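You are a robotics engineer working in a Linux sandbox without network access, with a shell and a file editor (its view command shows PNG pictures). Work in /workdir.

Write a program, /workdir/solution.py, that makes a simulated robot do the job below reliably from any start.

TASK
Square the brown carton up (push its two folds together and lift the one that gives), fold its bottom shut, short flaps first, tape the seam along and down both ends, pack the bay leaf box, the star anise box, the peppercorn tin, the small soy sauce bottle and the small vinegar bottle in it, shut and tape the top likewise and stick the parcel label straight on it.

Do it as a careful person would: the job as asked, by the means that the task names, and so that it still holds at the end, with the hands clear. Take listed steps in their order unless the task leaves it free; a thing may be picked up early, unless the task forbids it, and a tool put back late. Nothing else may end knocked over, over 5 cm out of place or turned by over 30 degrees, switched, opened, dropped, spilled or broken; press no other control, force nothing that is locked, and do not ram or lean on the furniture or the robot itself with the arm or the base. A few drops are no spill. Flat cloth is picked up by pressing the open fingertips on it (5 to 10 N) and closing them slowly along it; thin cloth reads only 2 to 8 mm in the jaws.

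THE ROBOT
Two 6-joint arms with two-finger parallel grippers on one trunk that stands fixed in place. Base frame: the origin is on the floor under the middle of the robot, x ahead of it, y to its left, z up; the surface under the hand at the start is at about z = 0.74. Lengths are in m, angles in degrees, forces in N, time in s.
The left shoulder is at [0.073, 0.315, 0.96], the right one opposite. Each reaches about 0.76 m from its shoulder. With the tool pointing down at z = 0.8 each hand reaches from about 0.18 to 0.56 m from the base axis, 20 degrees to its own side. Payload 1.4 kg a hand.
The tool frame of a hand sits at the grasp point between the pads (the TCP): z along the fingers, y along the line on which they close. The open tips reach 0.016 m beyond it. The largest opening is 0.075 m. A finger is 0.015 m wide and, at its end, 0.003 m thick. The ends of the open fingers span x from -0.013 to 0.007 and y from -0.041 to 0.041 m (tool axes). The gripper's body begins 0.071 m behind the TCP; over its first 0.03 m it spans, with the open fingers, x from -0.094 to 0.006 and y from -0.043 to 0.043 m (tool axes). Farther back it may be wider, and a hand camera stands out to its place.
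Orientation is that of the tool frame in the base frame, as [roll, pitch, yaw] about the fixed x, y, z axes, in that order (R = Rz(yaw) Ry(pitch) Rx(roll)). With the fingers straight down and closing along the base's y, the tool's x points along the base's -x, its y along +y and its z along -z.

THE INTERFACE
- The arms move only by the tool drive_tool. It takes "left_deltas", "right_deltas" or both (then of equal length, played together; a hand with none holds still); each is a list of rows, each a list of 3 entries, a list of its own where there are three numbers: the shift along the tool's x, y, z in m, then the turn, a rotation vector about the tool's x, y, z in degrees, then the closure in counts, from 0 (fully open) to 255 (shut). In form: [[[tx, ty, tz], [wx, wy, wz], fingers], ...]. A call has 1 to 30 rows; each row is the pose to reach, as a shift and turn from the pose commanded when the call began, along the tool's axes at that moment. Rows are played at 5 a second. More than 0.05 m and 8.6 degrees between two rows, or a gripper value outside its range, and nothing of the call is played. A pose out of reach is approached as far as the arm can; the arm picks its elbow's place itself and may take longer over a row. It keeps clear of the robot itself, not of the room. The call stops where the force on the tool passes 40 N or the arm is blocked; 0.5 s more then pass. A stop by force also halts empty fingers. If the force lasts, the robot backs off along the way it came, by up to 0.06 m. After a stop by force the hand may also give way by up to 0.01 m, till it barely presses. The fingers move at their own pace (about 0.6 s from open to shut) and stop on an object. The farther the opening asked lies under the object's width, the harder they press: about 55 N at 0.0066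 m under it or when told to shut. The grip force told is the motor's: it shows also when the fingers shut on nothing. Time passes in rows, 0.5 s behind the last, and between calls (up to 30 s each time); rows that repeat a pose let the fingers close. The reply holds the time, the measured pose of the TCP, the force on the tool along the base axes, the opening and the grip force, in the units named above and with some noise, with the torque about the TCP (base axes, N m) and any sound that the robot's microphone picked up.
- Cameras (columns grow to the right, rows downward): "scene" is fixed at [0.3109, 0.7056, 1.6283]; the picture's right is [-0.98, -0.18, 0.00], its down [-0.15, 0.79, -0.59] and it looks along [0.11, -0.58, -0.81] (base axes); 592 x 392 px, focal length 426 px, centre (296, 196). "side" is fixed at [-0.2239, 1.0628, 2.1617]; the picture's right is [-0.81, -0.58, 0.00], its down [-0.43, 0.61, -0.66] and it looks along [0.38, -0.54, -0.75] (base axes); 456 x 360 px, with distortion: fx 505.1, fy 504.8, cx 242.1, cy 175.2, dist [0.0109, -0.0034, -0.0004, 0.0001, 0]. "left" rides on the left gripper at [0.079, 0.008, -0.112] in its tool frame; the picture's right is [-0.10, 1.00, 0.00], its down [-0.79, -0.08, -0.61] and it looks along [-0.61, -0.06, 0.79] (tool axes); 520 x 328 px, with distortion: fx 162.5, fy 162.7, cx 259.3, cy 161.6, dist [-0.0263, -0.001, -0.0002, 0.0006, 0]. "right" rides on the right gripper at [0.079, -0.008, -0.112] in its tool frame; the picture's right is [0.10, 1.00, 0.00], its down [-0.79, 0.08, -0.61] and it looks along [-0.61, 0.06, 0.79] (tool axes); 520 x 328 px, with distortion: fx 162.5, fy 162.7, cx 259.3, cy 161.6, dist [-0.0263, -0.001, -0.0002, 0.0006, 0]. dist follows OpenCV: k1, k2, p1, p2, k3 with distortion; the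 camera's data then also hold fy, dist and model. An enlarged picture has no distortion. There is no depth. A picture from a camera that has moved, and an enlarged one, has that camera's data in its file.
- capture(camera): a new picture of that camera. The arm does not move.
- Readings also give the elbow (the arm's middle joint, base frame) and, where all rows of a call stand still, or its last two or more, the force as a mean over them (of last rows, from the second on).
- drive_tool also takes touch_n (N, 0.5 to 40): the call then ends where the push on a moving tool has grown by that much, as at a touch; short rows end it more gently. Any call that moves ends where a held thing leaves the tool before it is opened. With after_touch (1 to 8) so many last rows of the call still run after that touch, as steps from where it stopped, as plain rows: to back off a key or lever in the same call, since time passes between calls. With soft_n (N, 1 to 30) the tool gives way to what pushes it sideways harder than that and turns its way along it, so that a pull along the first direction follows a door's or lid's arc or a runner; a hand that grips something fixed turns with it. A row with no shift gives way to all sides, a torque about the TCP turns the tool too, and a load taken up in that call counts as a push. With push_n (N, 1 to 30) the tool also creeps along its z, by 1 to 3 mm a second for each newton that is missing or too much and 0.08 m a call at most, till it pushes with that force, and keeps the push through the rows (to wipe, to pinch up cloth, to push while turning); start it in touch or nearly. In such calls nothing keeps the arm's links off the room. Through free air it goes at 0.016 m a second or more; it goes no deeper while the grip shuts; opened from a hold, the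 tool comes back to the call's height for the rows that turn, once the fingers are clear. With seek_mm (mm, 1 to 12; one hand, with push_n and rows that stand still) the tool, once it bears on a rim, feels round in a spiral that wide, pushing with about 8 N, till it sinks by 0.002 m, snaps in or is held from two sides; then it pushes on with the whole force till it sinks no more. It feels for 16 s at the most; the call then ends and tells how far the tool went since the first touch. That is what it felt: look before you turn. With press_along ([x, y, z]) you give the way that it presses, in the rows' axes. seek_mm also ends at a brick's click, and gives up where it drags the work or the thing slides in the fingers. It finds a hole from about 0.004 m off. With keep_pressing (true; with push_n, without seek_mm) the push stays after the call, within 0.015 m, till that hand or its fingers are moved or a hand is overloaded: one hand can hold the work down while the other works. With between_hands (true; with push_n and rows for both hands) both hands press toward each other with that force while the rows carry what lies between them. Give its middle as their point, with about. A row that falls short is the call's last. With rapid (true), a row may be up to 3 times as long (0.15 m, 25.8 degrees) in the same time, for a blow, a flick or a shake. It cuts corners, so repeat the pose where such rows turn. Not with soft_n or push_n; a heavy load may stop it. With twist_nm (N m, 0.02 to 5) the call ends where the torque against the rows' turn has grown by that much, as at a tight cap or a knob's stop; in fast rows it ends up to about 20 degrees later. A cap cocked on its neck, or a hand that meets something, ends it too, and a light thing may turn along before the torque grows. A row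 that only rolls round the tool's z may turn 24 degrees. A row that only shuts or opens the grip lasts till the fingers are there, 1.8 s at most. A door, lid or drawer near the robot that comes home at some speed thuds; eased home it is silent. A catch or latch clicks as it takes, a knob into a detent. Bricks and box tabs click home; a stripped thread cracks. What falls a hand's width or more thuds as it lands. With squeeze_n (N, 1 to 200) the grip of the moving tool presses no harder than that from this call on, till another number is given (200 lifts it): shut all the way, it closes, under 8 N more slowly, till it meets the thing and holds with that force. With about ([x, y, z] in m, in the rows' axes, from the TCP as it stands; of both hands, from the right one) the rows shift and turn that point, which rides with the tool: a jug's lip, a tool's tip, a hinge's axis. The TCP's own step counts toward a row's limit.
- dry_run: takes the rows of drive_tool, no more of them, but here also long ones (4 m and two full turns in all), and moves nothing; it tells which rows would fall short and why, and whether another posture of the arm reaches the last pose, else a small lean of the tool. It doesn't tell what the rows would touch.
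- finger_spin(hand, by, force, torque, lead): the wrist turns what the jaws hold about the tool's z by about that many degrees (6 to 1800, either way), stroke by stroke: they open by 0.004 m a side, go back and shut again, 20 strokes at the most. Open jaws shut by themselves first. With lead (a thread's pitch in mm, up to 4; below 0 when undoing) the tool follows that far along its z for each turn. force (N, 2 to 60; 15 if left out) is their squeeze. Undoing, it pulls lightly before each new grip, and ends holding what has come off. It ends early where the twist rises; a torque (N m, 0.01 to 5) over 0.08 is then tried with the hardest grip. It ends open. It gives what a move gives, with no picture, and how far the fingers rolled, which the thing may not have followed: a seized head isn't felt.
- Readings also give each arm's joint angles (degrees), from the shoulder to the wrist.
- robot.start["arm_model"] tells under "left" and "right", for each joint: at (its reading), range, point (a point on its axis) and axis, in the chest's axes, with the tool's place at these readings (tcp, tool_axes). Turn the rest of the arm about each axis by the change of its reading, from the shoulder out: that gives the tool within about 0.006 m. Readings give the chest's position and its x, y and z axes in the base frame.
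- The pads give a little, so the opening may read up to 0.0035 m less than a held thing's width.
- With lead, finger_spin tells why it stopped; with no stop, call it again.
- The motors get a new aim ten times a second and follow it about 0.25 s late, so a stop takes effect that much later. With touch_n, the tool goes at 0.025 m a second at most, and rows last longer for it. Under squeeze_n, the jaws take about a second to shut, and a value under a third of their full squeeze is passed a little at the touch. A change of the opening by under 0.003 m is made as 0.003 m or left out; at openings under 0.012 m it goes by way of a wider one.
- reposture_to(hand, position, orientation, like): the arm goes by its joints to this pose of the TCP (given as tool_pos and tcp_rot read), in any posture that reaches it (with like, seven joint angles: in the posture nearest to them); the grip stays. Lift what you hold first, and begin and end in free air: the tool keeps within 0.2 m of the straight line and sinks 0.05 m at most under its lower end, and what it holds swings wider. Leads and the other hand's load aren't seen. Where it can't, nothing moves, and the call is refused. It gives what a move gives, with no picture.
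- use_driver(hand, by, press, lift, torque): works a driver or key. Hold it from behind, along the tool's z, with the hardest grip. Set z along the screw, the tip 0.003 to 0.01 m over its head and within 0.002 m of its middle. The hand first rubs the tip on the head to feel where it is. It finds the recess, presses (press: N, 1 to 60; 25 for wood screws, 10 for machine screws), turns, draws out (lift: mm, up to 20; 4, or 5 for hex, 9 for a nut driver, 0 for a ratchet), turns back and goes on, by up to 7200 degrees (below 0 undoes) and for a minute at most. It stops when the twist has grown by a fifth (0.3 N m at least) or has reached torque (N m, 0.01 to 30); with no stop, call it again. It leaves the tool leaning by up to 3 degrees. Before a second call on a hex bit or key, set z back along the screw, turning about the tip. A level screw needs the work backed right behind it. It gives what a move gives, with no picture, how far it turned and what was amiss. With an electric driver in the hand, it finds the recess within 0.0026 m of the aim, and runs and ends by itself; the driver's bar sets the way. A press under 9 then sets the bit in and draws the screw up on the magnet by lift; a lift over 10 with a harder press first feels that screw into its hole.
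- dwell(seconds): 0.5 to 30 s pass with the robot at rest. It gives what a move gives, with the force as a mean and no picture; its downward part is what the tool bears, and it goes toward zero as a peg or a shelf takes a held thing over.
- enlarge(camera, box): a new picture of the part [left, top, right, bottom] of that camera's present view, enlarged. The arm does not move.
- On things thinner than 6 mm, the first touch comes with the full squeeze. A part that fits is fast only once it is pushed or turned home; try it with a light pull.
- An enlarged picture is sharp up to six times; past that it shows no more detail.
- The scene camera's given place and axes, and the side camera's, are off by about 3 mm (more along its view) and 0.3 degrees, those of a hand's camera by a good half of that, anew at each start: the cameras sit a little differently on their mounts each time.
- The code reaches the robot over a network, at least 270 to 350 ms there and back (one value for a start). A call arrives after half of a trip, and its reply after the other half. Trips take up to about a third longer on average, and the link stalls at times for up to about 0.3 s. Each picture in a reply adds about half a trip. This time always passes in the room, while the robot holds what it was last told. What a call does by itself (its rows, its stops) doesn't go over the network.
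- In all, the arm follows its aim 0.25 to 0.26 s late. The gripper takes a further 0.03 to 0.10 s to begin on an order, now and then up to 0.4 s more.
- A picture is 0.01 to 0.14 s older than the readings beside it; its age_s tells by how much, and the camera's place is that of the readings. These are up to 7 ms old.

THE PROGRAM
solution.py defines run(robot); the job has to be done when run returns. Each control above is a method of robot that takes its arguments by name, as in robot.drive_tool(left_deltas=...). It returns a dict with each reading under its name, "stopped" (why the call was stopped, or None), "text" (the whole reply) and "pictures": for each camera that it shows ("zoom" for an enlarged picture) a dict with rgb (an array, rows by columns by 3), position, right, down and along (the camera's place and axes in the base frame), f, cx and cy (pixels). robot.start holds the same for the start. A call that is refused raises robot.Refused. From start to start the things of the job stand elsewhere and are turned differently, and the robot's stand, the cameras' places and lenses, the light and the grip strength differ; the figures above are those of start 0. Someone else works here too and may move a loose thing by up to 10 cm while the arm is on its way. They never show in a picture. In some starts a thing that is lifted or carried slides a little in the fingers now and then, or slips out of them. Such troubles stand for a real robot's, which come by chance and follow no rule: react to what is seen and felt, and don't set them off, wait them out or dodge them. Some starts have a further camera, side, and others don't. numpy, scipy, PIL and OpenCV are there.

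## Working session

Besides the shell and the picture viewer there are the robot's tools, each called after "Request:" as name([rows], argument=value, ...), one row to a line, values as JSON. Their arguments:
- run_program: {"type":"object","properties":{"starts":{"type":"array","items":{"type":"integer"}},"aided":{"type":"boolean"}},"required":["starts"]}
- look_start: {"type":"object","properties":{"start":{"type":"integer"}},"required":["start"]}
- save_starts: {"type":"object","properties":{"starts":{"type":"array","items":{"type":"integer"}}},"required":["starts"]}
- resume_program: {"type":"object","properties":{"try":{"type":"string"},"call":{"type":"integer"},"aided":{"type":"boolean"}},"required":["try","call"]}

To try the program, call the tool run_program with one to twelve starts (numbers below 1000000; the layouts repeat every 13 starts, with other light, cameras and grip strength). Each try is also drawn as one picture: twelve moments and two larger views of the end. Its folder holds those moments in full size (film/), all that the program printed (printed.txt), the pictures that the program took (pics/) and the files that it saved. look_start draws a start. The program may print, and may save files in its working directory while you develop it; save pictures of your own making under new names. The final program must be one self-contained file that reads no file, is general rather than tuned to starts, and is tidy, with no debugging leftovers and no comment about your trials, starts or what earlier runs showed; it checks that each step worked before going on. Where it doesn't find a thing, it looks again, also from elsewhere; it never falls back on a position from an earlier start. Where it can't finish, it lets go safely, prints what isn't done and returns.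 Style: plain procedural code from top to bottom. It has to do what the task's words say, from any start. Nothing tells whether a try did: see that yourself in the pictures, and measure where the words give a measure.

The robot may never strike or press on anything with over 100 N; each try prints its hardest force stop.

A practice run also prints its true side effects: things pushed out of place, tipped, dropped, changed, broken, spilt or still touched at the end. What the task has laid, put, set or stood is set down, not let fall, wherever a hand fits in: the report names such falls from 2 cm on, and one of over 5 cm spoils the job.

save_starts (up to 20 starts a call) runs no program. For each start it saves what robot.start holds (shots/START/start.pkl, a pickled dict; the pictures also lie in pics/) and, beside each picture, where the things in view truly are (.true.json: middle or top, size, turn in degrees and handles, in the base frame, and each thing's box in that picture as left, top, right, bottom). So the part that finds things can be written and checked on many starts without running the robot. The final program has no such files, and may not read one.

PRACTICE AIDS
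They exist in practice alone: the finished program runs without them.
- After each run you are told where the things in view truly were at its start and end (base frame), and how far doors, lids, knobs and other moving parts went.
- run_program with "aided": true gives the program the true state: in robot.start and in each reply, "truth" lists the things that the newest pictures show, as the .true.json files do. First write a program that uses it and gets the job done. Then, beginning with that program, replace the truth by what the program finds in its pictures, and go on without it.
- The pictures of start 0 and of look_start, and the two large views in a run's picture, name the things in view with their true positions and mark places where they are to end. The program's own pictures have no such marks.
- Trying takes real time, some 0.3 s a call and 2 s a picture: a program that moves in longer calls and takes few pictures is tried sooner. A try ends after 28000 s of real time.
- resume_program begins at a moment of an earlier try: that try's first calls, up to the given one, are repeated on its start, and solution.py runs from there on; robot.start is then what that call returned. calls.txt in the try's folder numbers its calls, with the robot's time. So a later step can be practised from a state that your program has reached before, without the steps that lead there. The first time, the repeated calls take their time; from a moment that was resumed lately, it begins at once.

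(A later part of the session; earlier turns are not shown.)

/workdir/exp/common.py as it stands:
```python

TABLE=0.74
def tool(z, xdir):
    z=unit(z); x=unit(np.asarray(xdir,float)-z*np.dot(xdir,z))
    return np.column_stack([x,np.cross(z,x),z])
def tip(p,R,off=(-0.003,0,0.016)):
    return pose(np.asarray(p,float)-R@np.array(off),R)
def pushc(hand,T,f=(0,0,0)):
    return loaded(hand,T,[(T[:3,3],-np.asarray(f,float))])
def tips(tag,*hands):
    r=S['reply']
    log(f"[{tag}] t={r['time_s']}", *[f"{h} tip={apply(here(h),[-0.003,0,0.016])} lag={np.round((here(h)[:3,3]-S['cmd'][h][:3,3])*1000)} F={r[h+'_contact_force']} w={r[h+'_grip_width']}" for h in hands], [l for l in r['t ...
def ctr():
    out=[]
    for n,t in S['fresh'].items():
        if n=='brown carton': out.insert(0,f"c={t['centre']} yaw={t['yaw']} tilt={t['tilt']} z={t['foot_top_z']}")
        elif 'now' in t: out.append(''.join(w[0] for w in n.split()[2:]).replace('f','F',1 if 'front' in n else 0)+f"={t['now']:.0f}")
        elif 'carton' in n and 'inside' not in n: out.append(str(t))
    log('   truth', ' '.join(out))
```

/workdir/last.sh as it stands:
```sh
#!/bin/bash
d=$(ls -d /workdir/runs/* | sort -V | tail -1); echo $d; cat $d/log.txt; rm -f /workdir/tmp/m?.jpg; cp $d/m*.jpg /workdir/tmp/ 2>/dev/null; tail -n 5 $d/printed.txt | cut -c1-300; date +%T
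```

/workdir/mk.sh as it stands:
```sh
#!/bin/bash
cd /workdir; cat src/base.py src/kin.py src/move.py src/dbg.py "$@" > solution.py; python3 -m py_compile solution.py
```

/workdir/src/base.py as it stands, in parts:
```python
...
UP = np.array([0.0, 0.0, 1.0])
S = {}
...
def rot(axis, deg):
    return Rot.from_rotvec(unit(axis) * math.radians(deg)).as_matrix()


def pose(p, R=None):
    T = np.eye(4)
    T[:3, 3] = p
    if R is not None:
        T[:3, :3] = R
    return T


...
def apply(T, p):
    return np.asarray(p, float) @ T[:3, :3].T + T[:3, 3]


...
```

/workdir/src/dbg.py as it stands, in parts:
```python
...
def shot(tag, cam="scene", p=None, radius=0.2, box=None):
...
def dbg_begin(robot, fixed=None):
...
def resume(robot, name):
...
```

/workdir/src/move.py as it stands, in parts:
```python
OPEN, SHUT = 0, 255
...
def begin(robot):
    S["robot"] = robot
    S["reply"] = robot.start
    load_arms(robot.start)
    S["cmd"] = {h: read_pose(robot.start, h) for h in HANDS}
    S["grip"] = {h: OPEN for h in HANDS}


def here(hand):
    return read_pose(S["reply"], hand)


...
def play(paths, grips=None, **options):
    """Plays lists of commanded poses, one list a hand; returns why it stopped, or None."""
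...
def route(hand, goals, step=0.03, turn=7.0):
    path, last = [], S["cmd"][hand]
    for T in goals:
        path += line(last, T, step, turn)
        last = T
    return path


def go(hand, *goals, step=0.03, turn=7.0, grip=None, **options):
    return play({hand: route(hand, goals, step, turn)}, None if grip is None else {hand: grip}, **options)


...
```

View /workdir/start0/pics/000_scene.png

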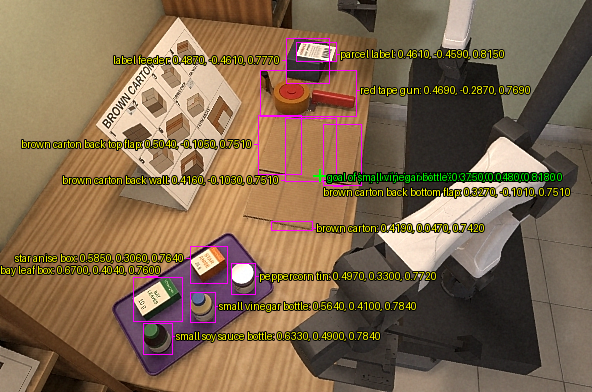

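View /workdir/start0/pics/000_side.png

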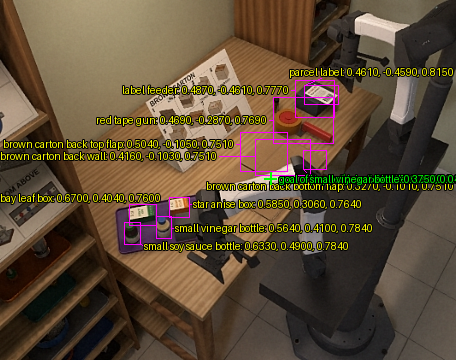

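```bash
cd /workdir && cat exp/s1.py tmp/lib.py; ls runs runs/014_start0; cat runs/014_start0/log.txt; python3 -c "
import json
for t in json.load(open('shots/0/pics/000_scene.true.json')) if True else []:
    print(t)
" 2>&1 | cut -c1-600 | head -40; ls shots/0 shots/0/pics
```

```text
def run(robot):
    begin(robot); dbg_begin(robot)
    t=S['truth']['brown carton']
    C=pose([t['centre'][0],t['centre'][1],TABLE],rot(UP,t['yaw']+90))
    S['C']=C
    Rc=C[:3,:3]
    RL=Rc@tool([0.3,-1.2,-1],[-1,0,0]); RR=Rc@tool([0.35,0.3,-1],[-1,0,0])
    def L(v,w): return tip(apply(C,[0,v,w]),RL)
    def R(v,w,a=0): return tip(apply(C,[0,v,w]),rot(Rc[:,0],a*0.3)@RR)
    play({'left':route('left',[L(0.13,0.15),L(0.13,0.03)],0.025),'right':route('right',[R(-0.275,0.15),R(-0.275,0.03)],0.025)},{'left':SHUT,'right':SHUT})
    play({'left':route('left',[L(0.13,-0.002)],0.008),'right':route('right',[R(-0.275,-0.005)],0.008)}); tips('down','left','right')
    zl=apply(here('left'),[-0.003,0,0.016])[2]-TABLE; zr=apply(here('right'),[-0.003,0,0.016])[2]-TABLE
    play({'left':route('left',[L(0.13,zl+0.002),pushc('left',L(0.113,zl),[0,-10,-4])],0.005),'right':route('right',[R(-0.275,zr+0.002),pushc('right',R(-0.258,zr+0.002),[0,12,0])],0.005)}); tips('squeeze','left','right')
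    for f in (12,15,18,21,24,27,30):
        play({'right':route('right',[pushc('right',R(-0.255,zr+0.045),[0,f,-f*0.1])],0.005),'left':route('left',[pushc('left',L(0.113,zl),[0,-f*0.8,-4])],0.005)}); tips(f'f{f}','left','right')
        if apply(inv(C),apply(here('right'),[-0.003,0,0.016]))[1]>-0.235: break
    shot(f'f{f}','side',apply(C,[0,-0.05,0.08]),0.22); ctr()
    last=30
    for th in (50,70,90,110):
        path=[pushc('right',R(-0.11-0.148*math.cos(math.radians(a)),zr+0.14*math.sin(math.radians(a)),a),5*np.array([0,math.cos(math.radians(min(a,40))),-math.sin(math.radians(min(a,40)))])) for a in np.arange(last+2.5,th+1,2.5)]
        last=th
        play({'right':path,'left':route('left',[pushc('left',L(0.113,zl),[0,-5,-5])],0.006)}); tips(f'th{th}','left','right')
        shot(f'th{th}','side',apply(C,[0,-0.05,0.08]),0.22); ctr()
    play({'right':route('right',[R(-0.12,0.14,90),R(-0.3,0.2)],0.01)})
    shot('free','side',apply(C,[0,-0.05,0.08]),0.22); ctr()
    go('left',L(0.15,0.03),L(0.2,0.15))
    robot.dwell(seconds=5)
    shot('free','side',apply(C,[0,-0.05,0.08]),0.22); ctr()
import pickle,sys
exec(open('/workdir/src/base.py').read())
exec(open('/workdir/src/kin.py').read())
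st=pickle.load(open('/workdir/shots/0/start.pkl','rb'))
load_arms(st)
import json,glob
def loadpic(path):
    c=json.load(open(path.replace('.png','.json')))
    c={k:(np.array(v) if isinstance(v,list) else v) for k,v in c.items()}
    c['rgb']=cv2.imread(path)[...,::-1].copy()
    return c
def ray_(c,u,v):
    return c['along']+c['right']*(u-c['cx'])/c['f']+c['down']*(v-c['cy'])/c['f']
def onz(c,u,v,z):
    d=ray_(c,u,v); return c['position']+d*(z-c['position'][2])/d[2]
def proj_(c,P):
    d=np.asarray(P,float)-c['position']; z=d@c['along']
    x,y=d@c['right']/z,d@c['down']/z
    if 'dist' in c:
        k1,k2,p1,p2,k3=c['dist']; r2=x*x+y*y; s=1+k1*r2+k2*r2*r2
        x,y=x*s+2*p1*x*y+p2*(r2+2*x*x),y*s+p1*(r2+2*y*y)+2*p2*x*y
    return np.stack([c['cx']+c['f']*x,c['cy']+c.get('fy',c['f'])*y],-1)
def ortho_(c,T,xr,yr,res):
    xs=np.arange(xr[0],xr[1],res); ys=np.arange(yr[1],yr[0],-res)
    X,Y=np.meshgrid(xs,ys); P=apply(T,np.stack([X,Y,0*X],-1))
    uv=proj_(c,P).astype(np.float32)
    return cv2.remap(c['rgb'],uv[...,0],uv[...,1],cv2.INTER_CUBIC)
def grid(im,xr,yr,res,step=0.02):
    im=np.ascontiguousarray(im)
    for x in np.arange(math.ceil(xr[0]/step)*step,xr[1],step):
        u=int(round((x-xr[0])/res)); im[::4,min(u,im.shape[1]-1)]=(0,255,255); cv2.putText(im,f'{x*1000:.0f}',(u+1,10),0,0.35,(255,255,255),1)
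    for y in np.arange(math.ceil(yr[0]/step)*step,yr[1],step):
        v=int(round((yr[1]-y)/res)); im[min(v,im.shape[0]-1),::4]=(0,255,255); cv2.putText(im,f'{y*1000:.0f}',(1,v-1),0,0.35,(255,255,255),1)
    return im
runs:
002_start0
003_start0
004_start0
005_start0
006_start0
007_start0
008_start0
009_start0
010_start0
011_start0
012_start0
013_start0
014_start0

runs/014_start0:
calls.txt
film
film.png
log.txt
m0.jpg
pics
printed.txt
solution.py
state.pkl
[down] t=7.0 left tip=[0.4246 0.1786 0.7495] lag=[ 3.  2. 11.] F=[-4.1, 1.7, 7.7] w=0.0 right tip=[ 0.416  -0.2289  0.7448] lag=[ 2. -1. 10.] F=[-1.2, -2.2, 6.3] w=0.0 
[squeeze] t=11.3 left tip=[0.4154 0.1553 0.7526] lag=[10. 26. -3.] F=[-0.2, 11.1, 4.4] w=0.0 right tip=[ 0.4121 -0.2066  0.7482] lag=[  2. -46. -14.] F=[-2.7, -12.1, 2.0] w=0.0 
[ph6] t=15.1 right tip=[ 0.4097 -0.204   0.7771] lag=[  5. -58. -23.] F=[0.5, -13.4, -2.4] w=0.0 
   diag 0.3646
[ph10] t=17.1 right tip=[ 0.4089 -0.2012  0.8015] lag=[  6. -57. -21.] F=[1.4, -12.7, -2.0] w=0.0 
   diag 0.3648
[ph13] t=20.1 right tip=[ 0.4086 -0.1976  0.8193] lag=[  7. -55. -19.] F=[-0.8, -14.6, 0.3] w=0.0 
   diag 0.3644
[ph16] t=21.9 right tip=[ 0.4083 -0.1933  0.8375] lag=[  8. -54. -17.] F=[1.4, -13.7, 0.3] w=0.0 
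   diag 0.3644
[ph19] t=25.0 right tip=[ 0.4083 -0.1884  0.8533] lag=[  9. -53. -17.] F=[-0.8, -13.3, 0.4] w=0.0 
   diag 0.3641
[ph22] t=26.8 right tip=[ 0.4064 -0.1792  0.8723] lag=[  8. -49. -13.] F=[-0.1, -12.9, 1.3] w=0.0 
   diag 0.3616
[ph25] t=29.7 right tip=[ 0.4061 -0.1716  0.8904] lag=[  8. -47. -10.] F=[2.5, -11.0, 2.0] w=0.0 
   diag 0.3614
[ph28] t=31.4 right tip=[ 0.4052 -0.1647  0.905 ] lag=[  7. -47.  -9.] F=[-1.0, -12.8, 2.3] w=0.0 
   diag 0.3613
[ph31] t=33.1 right tip=[ 0.4066 -0.1547  0.9239] lag=[  9. -44.  -4.] F=[-0.9, -12.6, 4.4] w=0.0 
   diag 0.3614
   truth c=[0.418, 0.064, 0.795] yaw=-93.0 tilt=29 z=[0.74, 0.85] lw=2 lbf=0 rbf=-0 bw=178 ltf=0 Fbf=0 bbf=0 Ftf=-0
time_s
things
shots/0:
pics
start.pkl

shots/0/pics:
000_left.json
000_left.png
000_left.true.json
000_right.json
000_right.png
000_right.true.json
000_scene.json
000_scene.png
000_scene.true.json
000_side.json
000_side.png
000_side.true.json
```

```bash
cd /workdir && python3 -c "
import json
for f in ('scene','right'):
  for t in json.load(open('shots/0/pics/000_%s.true.json'%f))['things']:
    print(t)
  print()
" 2>&1 | cut -c1-700 | head -50; ls runs/*/pics | head -80; ls tmp
```

```text
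{'name': 'brown carton', 'centre': [0.419, 0.047, 0.742], 'size': [0.22, 0.101, 0.004], 'yaw': -91.0, 'tilt': 0, 'foot_top_z': [0.74, 0.743], 'box': [271, 221, 312, 230]}
{'name': 'bay leaf box', 'centre': [0.67, 0.404, 0.76], 'size': [0.048, 0.085, 0.032], 'yaw': 139.0, 'tilt': 0, 'foot_top_z': [0.744, 0.776], 'box': [133, 277, 182, 321]}
{'name': 'brown carton inside', 'top': [0.375, 0.048, 0.818], 'size': [0.208, 0.138], 'yaw': -91.0}
{'name': 'star anise box', 'centre': [0.585, 0.306, 0.764], 'size': [0.045, 0.065, 0.04], 'yaw': 139.0, 'tilt': 0, 'foot_top_z': [0.744, 0.784], 'box': [190, 246, 227, 283]}
{'name': 'peppercorn tin', 'centre': [0.497, 0.33, 0.772], 'size': [0.05, 0.05, 0.056], 'yaw': 139.0, 'tilt': 0, 'foot_top_z': [0.744, 0.8], 'box': [231, 263, 255, 294]}
{'name': 'small soy sauce bottle', 'centre': [0.633, 0.49, 0.784], 'size': [0.044, 0.044, 0.081], 'yaw': 139.0, 'tilt': 0, 'foot_top_z': [0.744, 0.825], 'box': [143, 323, 172, 354]}
{'name': 'small vinegar bottle', 'centre': [0.564, 0.41, 0.784], 'size': [0.044, 0.044, 0.081], 'yaw': 139.0, 'tilt': 0, 'foot_top_z': [0.744, 0.825], 'box': [190, 292, 215, 322]}
{'name': 'parcel label', 'centre': [0.461, -0.459, 0.815], 'size': [0.076, 0.114, 0.0], 'yaw': -94.0, 'tilt': 0, 'foot_top_z': [0.814, 0.816], 'box': [296, 42, 336, 61]}
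{'name': 'label feeder', 'centre': [0.487, -0.461, 0.777], 'size': [0.12, 0.118, 0.075], 'yaw': -94.0, 'tilt': 0, 'foot_top_z': [0.74, 0.815], 'box': [286, 38, 329, 83]}
{'name': 'red tape gun', 'centre': [0.469, -0.287, 0.769], 'size': [0.307, 0.125, 0.058], 'yaw': -4.0, 'tilt': 0, 'foot_top_z': [0.74, 0.798], 'handles': [[0.375, -0.298, 0.769]], 'box': [260, 70, 356, 116]}
{'name': 'brown carton right bottom flap', 'centre': [0.33, -0.136, 0.744], 'handles': [[0.301, -0.111, 0.744]], 'moves': 'turns', 'axis': [0.03, 1.0, -0.03], 'pivot': [0.368, -0.137, 0.744], 'now': -0.0, 'shut_open': [90.0, 0.0]}
{'name': 'brown carton back bottom flap', 'centre': [0.327, -0.101, 0.751], 'handles': [[0.296, -0.135, 0.751]], 'moves': 'turns', 'axis': [-0.03, -1.0, 0.0], 'pivot': [0.365, -0.102, 0.751], 'now': 0.0, 'shut_open': [90.0, 0.0], 'box': [323, 124, 361, 185]}
{'name': 'brown carton back wall', 'centre': [0.416, -0.103, 0.751], 'moves': 'turns', 'axis': [-1.0, 0.03, 0.0], 'pivot': [0.413, -0.213, 0.749], 'now': 178.0, 'shut_open': [90.0, 0.0], 'box': [285, 118, 336, 181]}
{'name': 'brown carton back top flap', 'centre': [0.504, -0.105, 0.751], 'handles': [[0.534, -0.106, 0.751]], 'moves': 'turns', 'axis': [0.03, 1.0, 0.0], 'pivot': [0.466, -0.104, 0.751], 'now': 0.0, 'shut_open': [90.0, 0.0], 'box': [258, 115, 301, 174]}

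{'name': 'brown carton', 'centre': [0.419, 0.047, 0.742], 'size': [0.22, 0.101, 0.004], 'yaw': -91.0, 'tilt': 0, 'foot_top_z': [0.74, 0.743]}
{'name': 'bay leaf box', 'centre': [0.67, 0.404, 0.76], 'size': [0.048, 0.085, 0.032], 'yaw': 139.0, 'tilt': 0, 'foot_top_z': [0.744, 0.776], 'box': [433, 213, 456, 230]}
{'name': 'brown carton inside', 'top': [0.375, 0.048, 0.818], 'size': [0.208, 0.138], 'yaw': -91.0}
{'name': 'star anise box', 'centre': [0.585, 0.306, 0.764], 'size': [0.045, 0.065, 0.04], 'yaw': 139.0, 'tilt': 0, 'foot_top_z': [0.744, 0.784], 'box': [429, 193, 455, 217]}
{'name': 'peppercorn tin', 'centre': [0.497, 0.33, 0.772], 'size': [0.05, 0.05, 0.056], 'yaw': 139.0, 'tilt': 0, 'foot_top_z': [0.744, 0.8], 'box': [454, 177, 488, 201]}
{'name': 'small soy sauce bottle', 'centre': [0.633, 0.49, 0.784], 'size': [0.044, 0.044, 0.081], 'yaw': 139.0, 'tilt': 0, 'foot_top_z': [0.744, 0.825], 'box': [458, 208, 490, 232]}
{'name': 'small vinegar bottle', 'centre': [0.564, 0.41, 0.784], 'size': [0.044, 0.044, 0.081], 'yaw': 139.0, 'tilt': 0, 'foot_top_z': [0.744, 0.825], 'box': [456, 195, 491, 220]}
{'name': 'parcel label', 'centre': [0.461, -0.459, 0.815], 'size': [0.076, 0.114, 0.0], 'yaw': -94.0, 'tilt': 0, 'foot_top_z': [0.814, 0.816], 'box': [199, 145, 238, 189]}
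{'name': 'label feeder', 'centre': [0.487, -0.461, 0.777], 'size': [0.12, 0.118, 0.075], 'yaw': -94.0, 'tilt': 0, 'foot_top_z': [0.74, 0.815], 'box': [189, 140, 246, 197]}
{'name': 'red tape gun', 'centre': [0.469, -0.287, 0.769], 'size': [0.307, 0.125, 0.058], 'yaw': -4.0, 'tilt': 0, 'foot_top_z': [0.74, 0.798], 'handles': [[0.375, -0.298, 0.769]], 'box': [254, 104, 308, 210]}
{'name': 'brown carton right bottom flap', 'centre': [0.33, -0.136, 0.744], 'handles': [[0.301, -0.111, 0.744]], 'moves': 'turns', 'axis': [0.03, 1.0, -0.03], 'pivot': [0.368, -0.137, 0.744], 'now': -0.0, 'shut_open': [90.0, 0.0], 'box': [328, 97, 343, 128]}
{'name': 'brown carton back bottom flap', 'centre': [0.327, -0.101, 0.751], 'handles': [[0.296, -0.135, 0.751]], 'moves': 'turns', 'axis': [-0.03, -1.0, 0.0], 'pivot': [0.365, -0.102, 0.751], 'now': 0.0, 'shut_open': [90.0, 0.0], 'box': [329, 95, 428, 140]}
{'name': 'brown carton back wall', 'centre': [0.416, -0.103, 0.751], 'moves': 'turns', 'axis': [-1.0, 0.03, 0.0], 'pivot': [0.413, -0.213, 0.749], 'now': 178.0, 'shut_open': [90.0, 0.0], 'box': [316, 128, 407, 171]}
{'name': 'brown carton back top flap', 'centre': [0.504, -0.105, 0.751], 'handles': [[0.534, -0.106, 0.751]], 'moves': 'turns', 'axis': [0.03, 1.0, 0.0], 'pivot': [0.466, -0.104, 0.751], 'now': 0.0, 'shut_open': [90.0, 0.0], 'box': [321, 164, 383, 189]}

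runs/002_start0/pics:
000_left.json
000_left.png
000_right.json
000_right.png
000_scene.json
000_scene.png
000_side.json
000_side.png
001_zoom.json
001_zoom.png
002_zoom.json
002_zoom.png
003_zoom.json
003_zoom.png
004_zoom.json
004_zoom.png
005_zoom.json
005_zoom.png
006_zoom.json
006_zoom.png
007_zoom.json
007_zoom.png
008_zoom.json
008_zoom.png
009_zoom.json
009_zoom.png
010_zoom.json
010_zoom.png
012_zoom.json
012_zoom.png

runs/003_start0/pics:
000_left.json
000_left.png
000_right.json
000_right.png
000_scene.json
000_scene.png
000_side.json
000_side.png
004_scene.json
004_scene.png

runs/004_start0/pics:
000_left.json
000_left.png
000_right.json
000_right.png
000_scene.json
000_scene.png
000_side.json
000_side.png
003_right.json
003_right.png
004_zoom.json
004_zoom.png
008_right.json
008_right.png
009_zoom.json
009_zoom.png
010_zoom.json
010_zoom.png
011_zoom.json
011_zoom.png
012_zoom.json
012_zoom.png
013_zoom.json
013_zoom.png
014_zoom.json
014_zoom.png

runs/005_start0/pics:
000_left.json
000_left.png
000_right.json
000_right.png
000_scene.json
000_scene.png
000_side.json
a.jpg
a.png
all.png
all.txt
b.png
lib.py
m0.jpg
t1.py
t2.py
t3.py
t4.py
```

```bash
cd /workdir && python3 -c "
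import cv2,numpy as np,glob
fs=sorted(glob.glob('runs/002_start0/pics/*zoom.png'))
ims=[cv2.resize(cv2.imread(f),(592,392)) for f in fs]
for im,f in zip(ims,fs): cv2.putText(im,f[-12:],(4,16),0,0.5,(0,255,255),2)
ims+= [np.zeros_like(ims[0])]*(-len(ims)%3)
cv2.imwrite('tmp/a.jpg',np.vstack([np.hstack(ims[i:i+3]) for i in range(0,len(ims),3)]))
"; cat runs/002_start0/solution.py | tail -30
```

```text
import numpy as np, cv2
def run(robot):
    def z(cam, box, name):
        r = robot.enlarge(camera=cam, box=box)
        p = r['pictures']['zoom']
        print(name, p['rgb'].shape, {k: v for k, v in p.items() if k != 'rgb'})
        cv2.imwrite(name + '.png', p['rgb'][..., ::-1])
    z('scene', [90, 10, 250, 215], 'board')
    z('scene', [110, 100, 210, 200], 'board1')
    z('scene', [140, 30, 245, 140], 'board2')
    z('scene', [250, 55, 365, 125], 'gun')
    z('scene', [270, 25, 350, 90], 'feeder')
    z('scene', [235, 110, 375, 240], 'carton')
    z('scene', [105, 225, 285, 380], 'tray')
    z('side', [140, 60, 270, 180], 'sboard')
    z('side', [265, 75, 350, 150], 'sgun')
    z('right', [170, 90, 330, 220], 'rgun')
    z('right', [290, 260, 420, 328], 'rboard')
    print(r if 0 else robot.dwell(seconds=0.5)['text'])
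```

View /workdir/tmp/a.jpg

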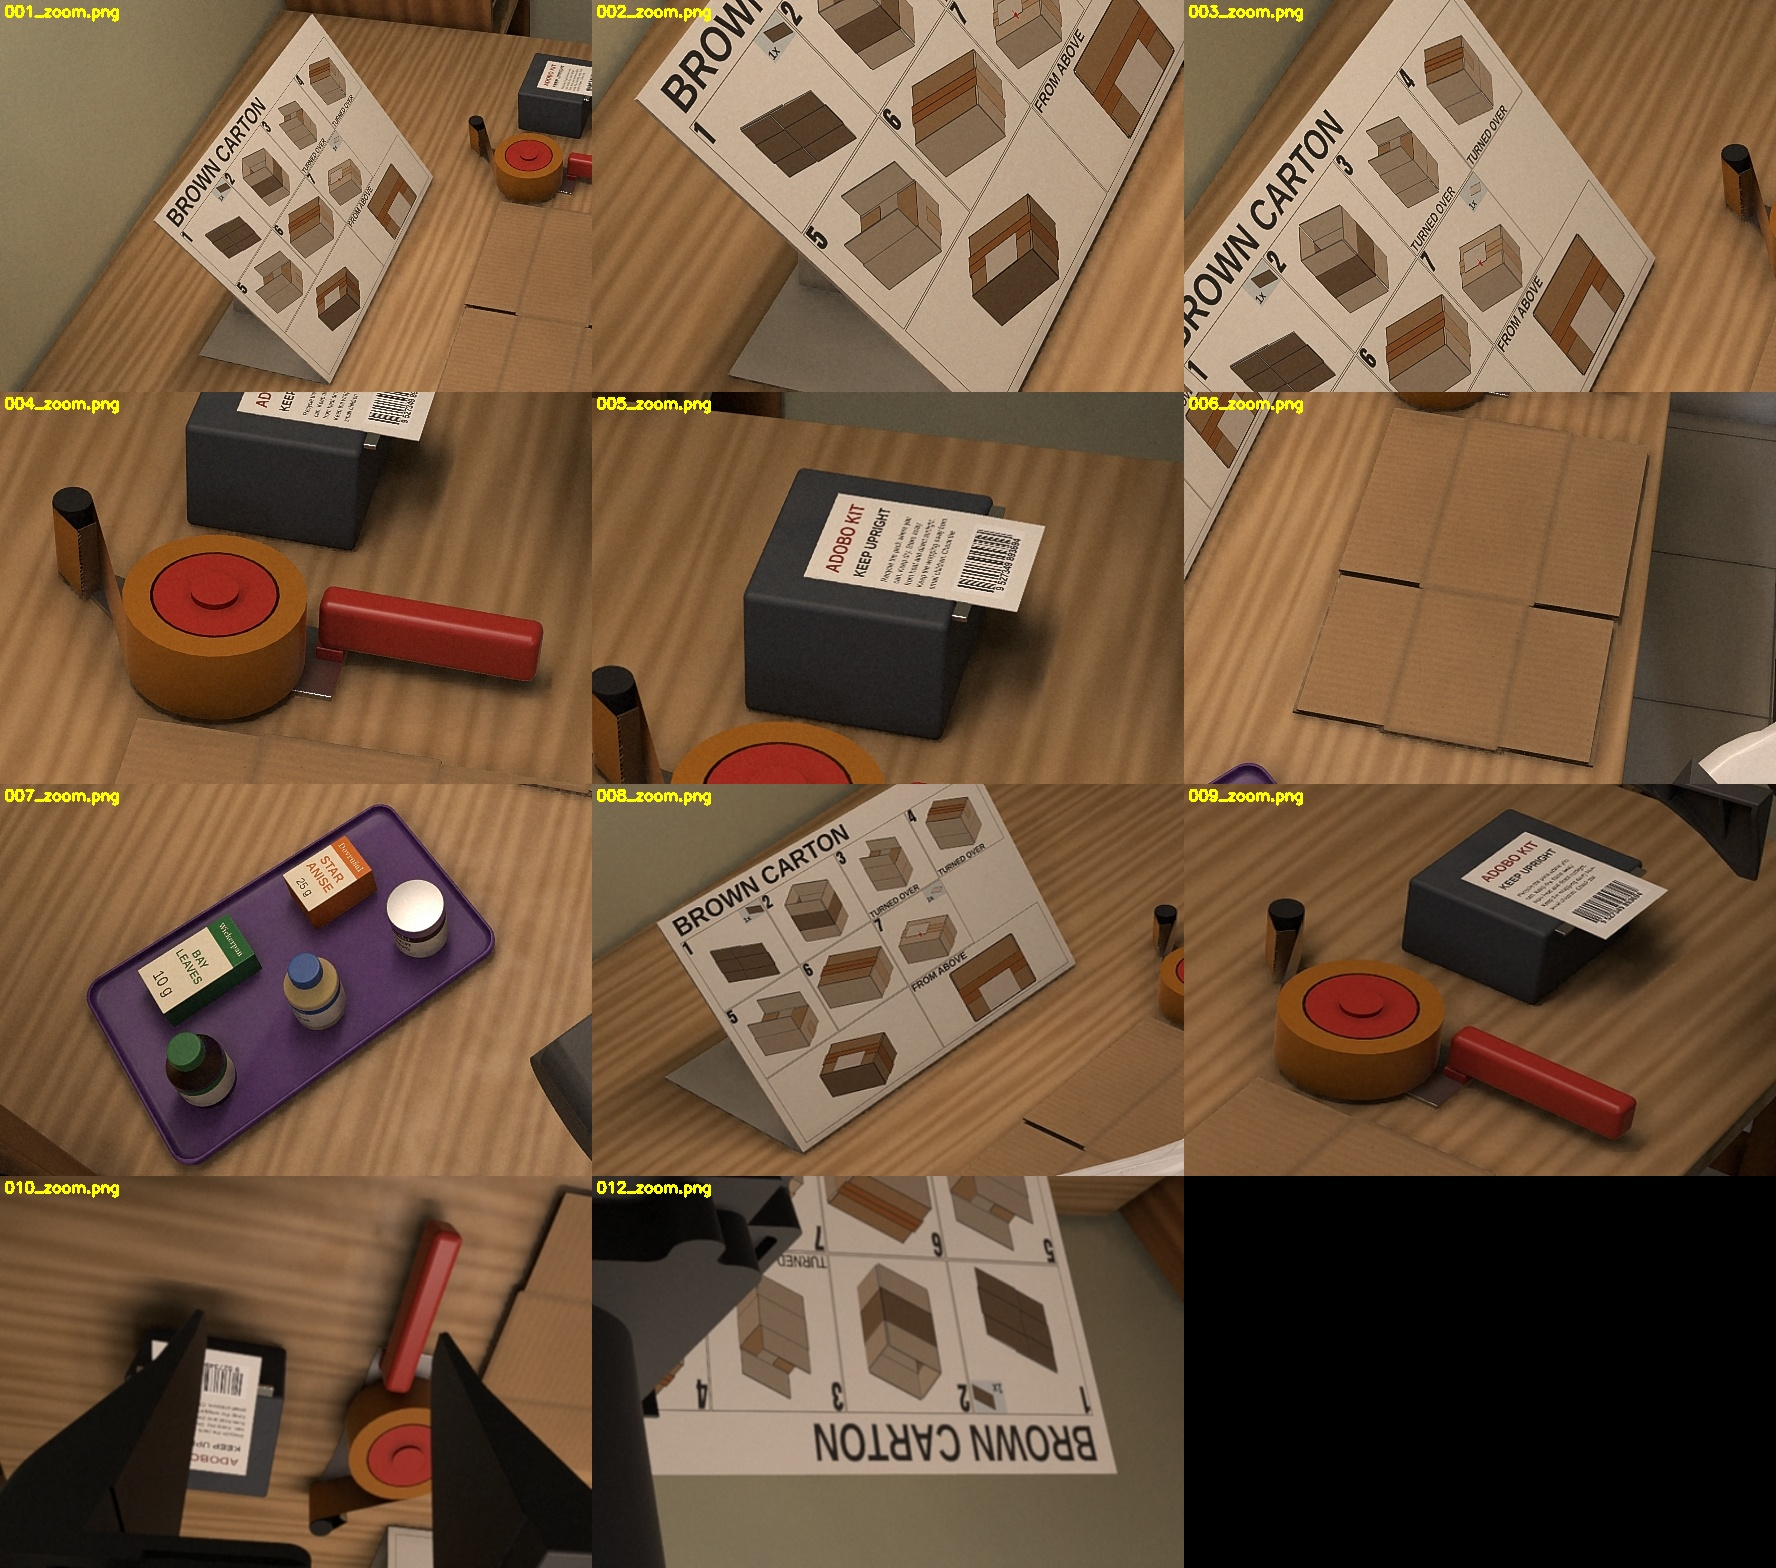

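```bash
cd /workdir && cat > exp/s3.py <<'EOF'

def run(robot):
    begin(robot); dbg_begin(robot)
    t=S['truth']['brown carton']
    C=pose([t['centre'][0],t['centre'][1],TABLE],rot(UP,t['yaw']+90))
    S['C']=C
    Rc=C[:3,:3]; U=-0.072
    RL=Rc@tool([0.25,-0.15,-1],[-1,0,0]); RR=Rc@tool([0.3,0.55,-1],[-1,0,0])
    def L(v,w): return tip(apply(C,[U,v,w]),RL)
    def R(v,w,a=0): return tip(apply(C,[U,v,w]),rot(Rc[:,0],a*0.3)@RR)
    play({'left':route('left',[L(0.13,0.15),L(0.13,0.03)],0.025),'right':route('right',[R(-0.275,0.15),R(-0.275,0.03)],0.025)},{'left':SHUT,'right':SHUT})
    play({'left':route('left',[L(0.13,-0.002)],0.008),'right':route('right',[R(-0.275,-0.005)],0.008)}); tips('down','left','right')
    zl=apply(here('left'),[-0.003,0,0.016])[2]-TABLE; zr=apply(here('right'),[-0.003,0,0.016])[2]-TABLE
    play({'left':route('left',[L(0.13,zl+0.002),pushc('left',L(0.111,zl),[0,-7,-3])],0.005),'right':route('right',[R(-0.275,zr+0.002),pushc('right',R(-0.258,zr+0.002),[0,8,0])],0.005)}); tips('squeeze','left','right')
    shot('L','left',box=[215,95,305,152]); shot('R','right',box=[215,95,305,152])
    for f in (8,11,14,17,20,23,26):
        play({'right':route('right',[pushc('right',R(-0.255,zr+0.045),[0,f,-f*0.1])],0.005),'left':route('left',[pushc('left',L(0.111,zl),[0,-f*0.85,-3])],0.005)}); tips(f'f{f}','left','right')
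        shot(f'f{f}','side',apply(C,[0,-0.05,0.08]),0.22); ctr()
        if S['truth']['brown carton back wall']['now']<170: break
    shot('L','left',box=[170,66,350,180]); shot('R','right',box=[170,66,350,180])
    last=20
    for th in (40,60):
        path=[pushc('right',R(-0.11-0.148*math.cos(math.radians(a)),zr+0.145*math.sin(math.radians(a)),a),5*np.array([0,math.cos(math.radians(min(a,40))),-math.sin(math.radians(min(a,40)))])) for a in np.arange(last+2.5,th+1,2.5)]
        last=th
        play({'right':path,'left':route('left',[pushc('left',L(0.111,zl),[0,-5,-4])],0.006)}); tips(f'th{th}','left','right')
        shot(f'th{th}','side',apply(C,[0,-0.05,0.08]),0.22); ctr()
EOF
./mk.sh src/gun0.py exp/common.py exp/s3.py
```

```text
(no output)
```

Request:
run_program(starts=[0], aided=true)

```text
start 0: the program ran to its end; ended at 34 s after 23 calls; force stops 0; side effects: padala carton back bottom is still touched; padala carton right bottom is still touched; padala carton left bottom is still touched; picture: runs/015_start0/film.png
truly, at the start (base frame, m): brown carton middle [0.419, 0.047, 0.742], turned -91.0 degrees; bay leaf box middle [0.67, 0.404, 0.76], turned 139.0 degrees; brown carton inside top [0.375, 0.048, 0.818], turned -91.0 degrees; star anise box middle [0.585, 0.306, 0.764], turned 139.0 degrees; peppercorn tin middle [0.497, 0.33, 0.772], turned 139.0 degrees; small soy sauce bottle middle [0.633, 0.49, 0.784], turned 139.0 degrees; small vinegar bottle middle [0.564, 0.41, 0.784], turned 139.0 degrees; parcel label middle [0.461, -0.459, 0.815], turned -94.0 degrees; label feeder middle [0.487, -0.461, 0.777], turned -94.0 degrees; red tape gun middle [0.469, -0.287, 0.769], turned -4.0 degrees; brown carton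 right bottom flap middle [0.33, -0.136, 0.744], turned to -0.0 degrees (shut 90.0, open 0.0); brown carton back bottom flap middle [0.327, -0.101, 0.751], turned to 0.0 degrees (shut 90.0, open 0.0); brown carton back wall middle [0.416, -0.103, 0.751], turned to 178.0 degrees (shut 90.0, open 0.0); brown carton back top flap middle [0.504, -0.105, 0.751], turned to 0.0 degrees (shut 90.0, open 0.0)
truly, at the end (base frame, m): brown carton middle [0.426, 0.049, 0.742], turned -94.0 degrees; bay leaf box middle [0.67, 0.404, 0.76], turned 139.0 degrees; brown carton inside top [0.381, 0.052, 0.819], turned -94.0 degrees; star anise box middle [0.585, 0.306, 0.764], turned 139.0 degrees; peppercorn tin middle [0.497, 0.33, 0.772], turned 139.0 degrees; small soy sauce bottle middle [0.633, 0.49, 0.784], turned 139.0 degrees; small vinegar bottle middle [0.564, 0.41, 0.784], turned 139.0 degrees; parcel label middle [0.461, -0.459, 0.815], turned -94.0 degrees; brown carton left bottom flap middle [0.345, 0.117, 0.802], turned to 3.2 degrees (shut 90.0, open 0.0); brown carton right bottom flap middle [0.33, -0.103, 0.801], turned to 1.2 degrees (shut 90.0, open 0.0); brown carton left wall middle [0.43, 0.113, 0.803], turned to 50.7 degrees (shut 90.0, open 0.0); brown carton front bottom flap middle [0.337, 0.055, 0.742], turned to 0.1 degrees (shut 90.0, open 0.0); brown carton right wall middle [0.415, -0.109, 0.801], turned to 50.7 degrees (shut 90.0, open 0.0); brown carton back bottom flap middle [0.33, -0.039, 0.861], turned to 0.7 degrees (shut 90.0, open 0.0); brown carton back wall middle [0.419, -0.045, 0.862], turned to 129.3 degrees (shut 90.0, open 0.0); brown carton right top flap middle [0.499, -0.115, 0.801], turned to -0.0 degrees (shut 90.0, open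 0.0)
truly, parts that move: brown carton right bottom flap turns from 90 (shut) to 0 (open) degrees: -0 at the start, -0.5 to 1.2 on the way, 1.2 at the end; brown carton back bottom flap turns from 90 (shut) to 0 (open) degrees: 0 at the start, -0.1 to 1 on the way, 0.7 at the end; brown carton back wall turns from 90 (shut) to 0 (open) degrees: 178 at the start, 129.3 to 178 on the way, 129.3 at the end; brown carton back top flap turns from 90 (shut) to 0 (open) degrees: 0 at the start, 0 to 0 on the way, 0 at the end; brown carton left bottom flap turns from 90 (shut) to 0 (open) degrees: 0 at the start, 0 to 3.2 on the way, 3.2 at the end; brown carton left wall turns from 90 (shut) to 0 (open) degrees: 2 at the start, 2 to 50.7 on the way, 50.7 at the end; brown carton front bottom flap turns from 90 (shut) to 0 (open) degrees: 0 at the start, -0.3 to 0.1 on the way, 0.1 at the end; brown carton left top flap turns from 90 (shut) to 0 (open) degrees: 0 at the start, 0 to 0 on the way, 0 at the end
```

```bash
cd /workdir && ./last.sh
```

```text
/workdir/runs/015_start0
[down] t=6.6 left tip=[0.3524 0.1772 0.7461] lag=[ 3. -1.  8.] F=[-2.7, 0.9, 7.8] w=0.0 right tip=[ 0.3433 -0.2275  0.7428] lag=[ 1. -1.  8.] F=[-2.0, -2.3, 9.2] w=0.0 
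[squeeze] t=10.3 left tip=[0.3489 0.1552 0.749 ] lag=[-3. 25. -2.] F=[-1.8, 7.4, 3.3] w=0.0 right tip=[ 0.3382 -0.1993  0.7494] lag=[  2. -15.  -7.] F=[1.3, -5.9, -0.5] w=0.0 
[f8] t=14.1 left tip=[0.349  0.1554 0.749 ] lag=[-3. 24. -2.] F=[0.3, 8.0, 3.9] w=0.0 right tip=[ 0.3344 -0.1965  0.7877] lag=[ -1. -14. -10.] F=[0.1, -4.4, -2.7] w=0.0 
   truth c=[0.423, 0.051, 0.753] yaw=-94.0 tilt=6 z=[0.74, 0.765] lbf=1 rbf=-0 Fbf=-0 lw=2 bbf=-0 bw=178 ltf=0
[f11] t=16.3 left tip=[0.3492 0.1547 0.7493] lag=[-5. 35. -6.] F=[-0.6, 8.3, 3.4] w=0.0 right tip=[ 0.334  -0.1958  0.7891] lag=[  2. -22. -12.] F=[0.3, -7.8, -1.8] w=0.0 
   truth c=[0.423, 0.051, 0.753] yaw=-94.0 tilt=6 z=[0.74, 0.766] lbf=1 rbf=-0 Fbf=-0 lw=2 bbf=-0 bw=178 ltf=0
[f14] t=18.4 left tip=[0.3495 0.1538 0.7498] lag=[ -8.  46. -11.] F=[-3.1, 11.9, 4.1] w=0.0 right tip=[ 0.3337 -0.1953  0.7897] lag=[  5. -30. -16.] F=[1.6, -9.8, 0.3] w=0.0 
   truth c=[0.423, 0.051, 0.753] yaw=-94.0 tilt=6 z=[0.74, 0.767] lbf=1 rbf=-0 Fbf=-0 lw=2 bbf=-0 bw=178 ltf=0
[f17] t=20.6 left tip=[0.3493 0.1531 0.75  ] lag=[-10.  57. -16.] F=[-2.1, 13.9, 2.7] w=0.0 right tip=[ 0.3334 -0.1942  0.7898] lag=[  8. -37. -20.] F=[0.1, -14.2, 1.0] w=0.0 
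   truth c=[0.423, 0.051, 0.753] yaw=-94.0 tilt=6 z=[0.74, 0.767] lbf=1 rbf=-0 Fbf=-0 lw=2 bbf=-0 bw=178 ltf=0
[f20] t=22.7 left tip=[0.3496 0.1524 0.7502] lag=[-11.  67. -22.] F=[-1.5, 15.5, 4.4] w=0.0 right tip=[ 0.3332 -0.1935  0.79  ] lag=[ 11. -44. -24.] F=[-0.4, -15.1, 0.2] w=0.0 
   truth c=[0.423, 0.051, 0.753] yaw=-94.0 tilt=6 z=[0.74, 0.767] lbf=1 rbf=-0 Fbf=-0 lw=2 bbf=-0 bw=178 ltf=0
[f23] t=24.9 left tip=[0.3499 0.1516 0.7505] lag=[-12.  77. -27.] F=[1.1, 17.0, 3.8] w=0.0 right tip=[ 0.3329 -0.1927  0.7906] lag=[ 15. -50. -29.] F=[0.4, -17.9, 0.6] w=0.0 
   truth c=[0.422, 0.05, 0.742] yaw=-95.0 tilt=0 z=[0.74, 0.744] lbf=1 rbf=-0 Fbf=-0 lw=17 bbf=-0 bw=163 ltf=0
[th40] t=30.3 left tip=[0.3495 0.1493 0.7487] lag=[2. 9. 2.] F=[-2.6, 4.7, 2.5] w=0.0 right tip=[ 0.3377 -0.1877  0.8221] lag=[  3. -17. -10.] F=[-0.1, -5.0, -1.1] w=0.0 
   truth c=[0.425, 0.043, 0.743] yaw=-94.0 tilt=1 z=[0.74, 0.747] lbf=2 rbf=-0 lw=29 Fbf=-0 bbf=1 bw=151 ltf=0
[th60] t=33.5 left tip=[0.35   0.1557 0.7477] lag=[ 2. 15.  1.] F=[-0.6, 2.4, 2.5] w=0.0 right tip=[ 0.341  -0.1451  0.8614] lag=[  5. -12.  -2.] F=[-0.8, -7.2, 1.9] w=0.0 
   truth c=[0.426, 0.049, 0.742] yaw=-94.0 tilt=0 z=[0.74, 0.744] lbf=3 rbf=1 lw=51 Fbf=0 bbf=1 bw=129 ltf=0 btf=0
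12:29:37
```

View /workdir/tmp/m0.jpg

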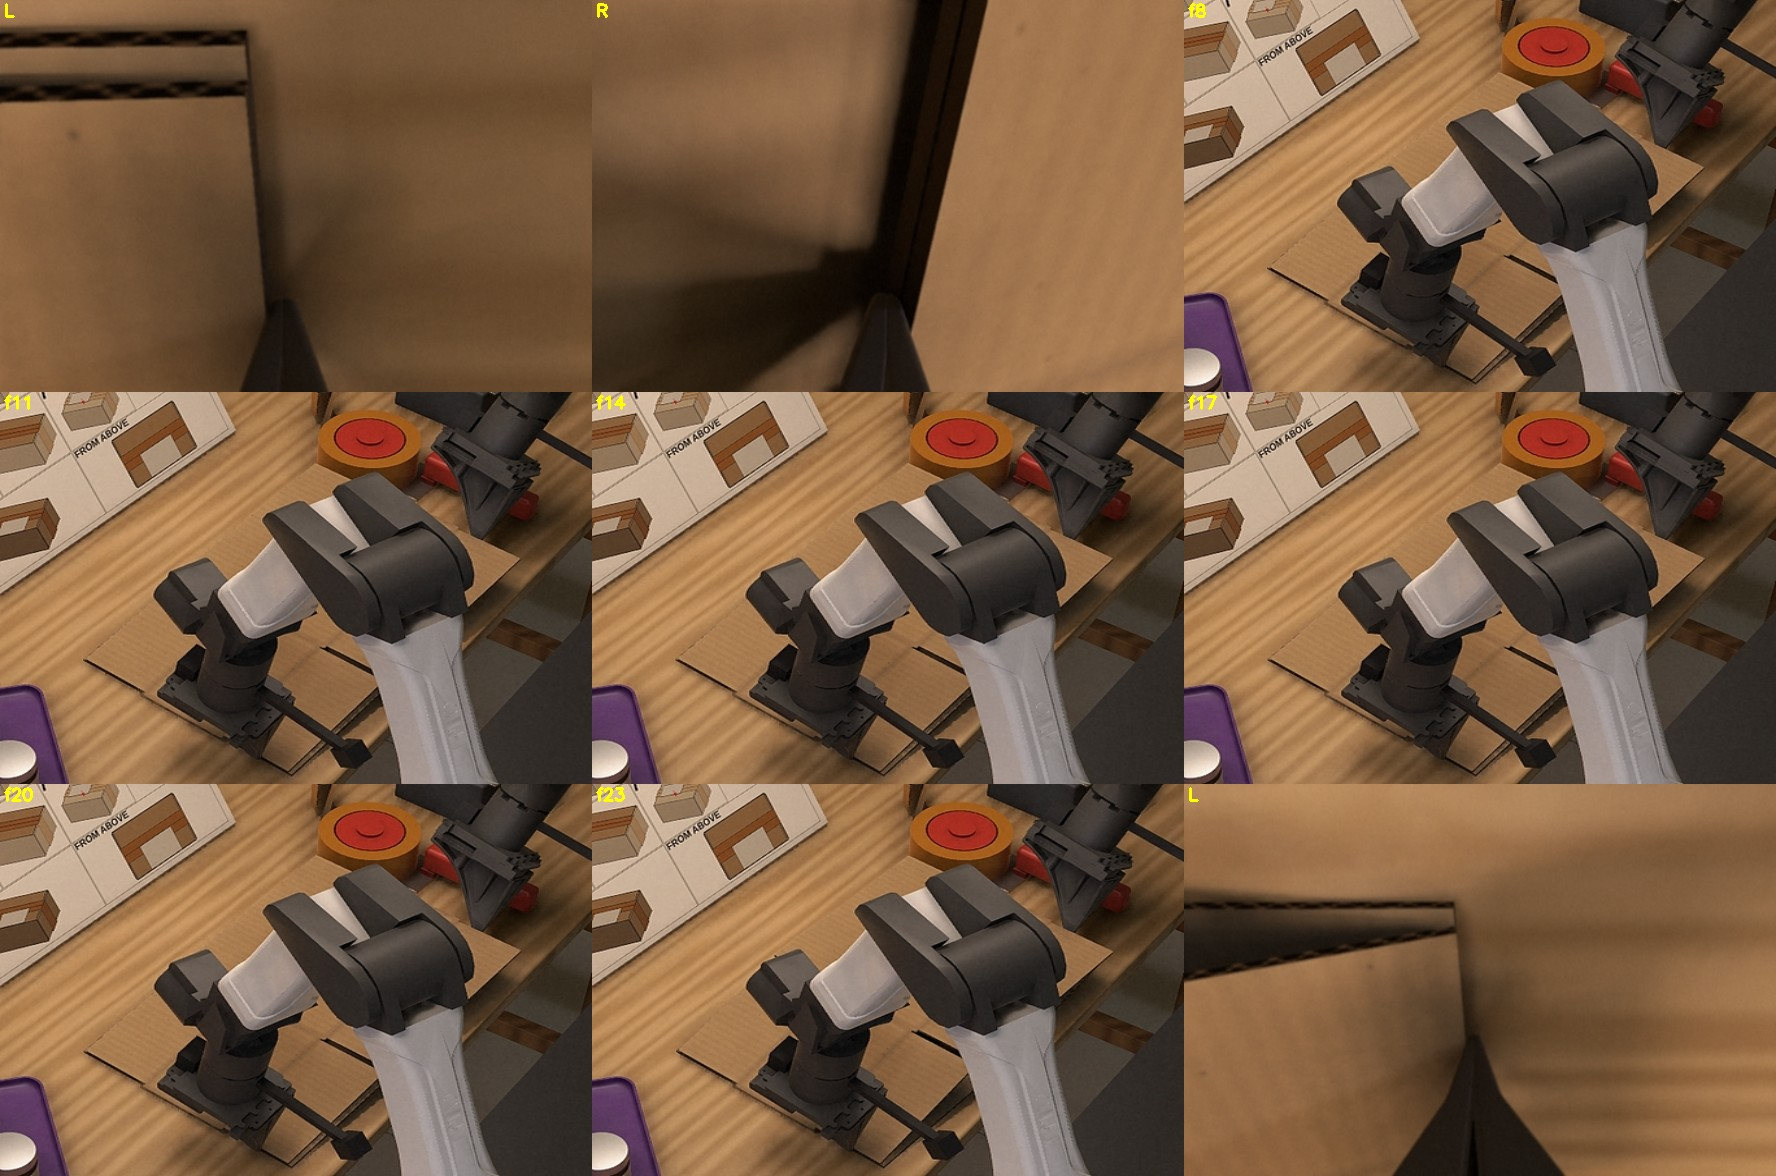

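```bash
cd /workdir && tail -5 runs/015_start0/calls.txt | cut -c1-200
cat > exp/s4.py <<'EOF'

def run(robot):
    resume(robot,'015_start0')
    C=S['C']; Rc=C[:3,:3]; U=-0.072
    RR=Rc@tool([0.3,0.55,-1],[-1,0,0])
    def R(v,w,a=0): return tip(apply(C,[U,v,w]),rot(Rc[:,0],a*0.3)@RR)
    def look(tag):
        shot(tag,'scene',apply(C,[0,-0.05,0.08]),0.25); ctr()
    look('begin')
    RL=Rc@tool([0.25,-0.15,-1],[-1,0,0])
    RF=Rc@tool([1.1,-0.5,-1],[-1,0,0])
    go('left',tip(apply(C,[U,0.135,0.02]),RL),step=0.01); look('left off')
    go('left',tip(apply(C,[-0.16,0.135,0.04]),RL),tip(apply(C,[-0.16,0.03,0.03]),RF),tip(apply(C,[-0.105,0.0,0.02]),RF),step=0.02)
    go('left',pushc('left',tip(apply(C,[-0.105,0.0,0.008]),RF),[0,0,-8]),step=0.005); tips('pin','left'); look('pinned')
    last=60
    for th in (80,100,120,135):
        path=[R(-0.11-0.135*math.cos(math.radians(a))-0.0*math.sin(math.radians(a)),0.135*math.sin(math.radians(a)),a) for a in np.arange(last+2.5,th+1,2.5)]
        last=th
        play({'right':path}); tips(f'th{th}','left','right'); look(f'th{th}')
    go('right',R(-0.15,0.14,90),R(-0.27,0.15,60),step=0.01); look('free')
    robot.dwell(seconds=10); look('10 s later')
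EOF
./mk.sh src/gun0.py exp/common.py exp/s4.py
```

```text
19 26.4 s enlarge
20 30.3 s drive_tool
21 30.9 s enlarge
22 33.5 s drive_tool
23 33.9 s enlarge
```

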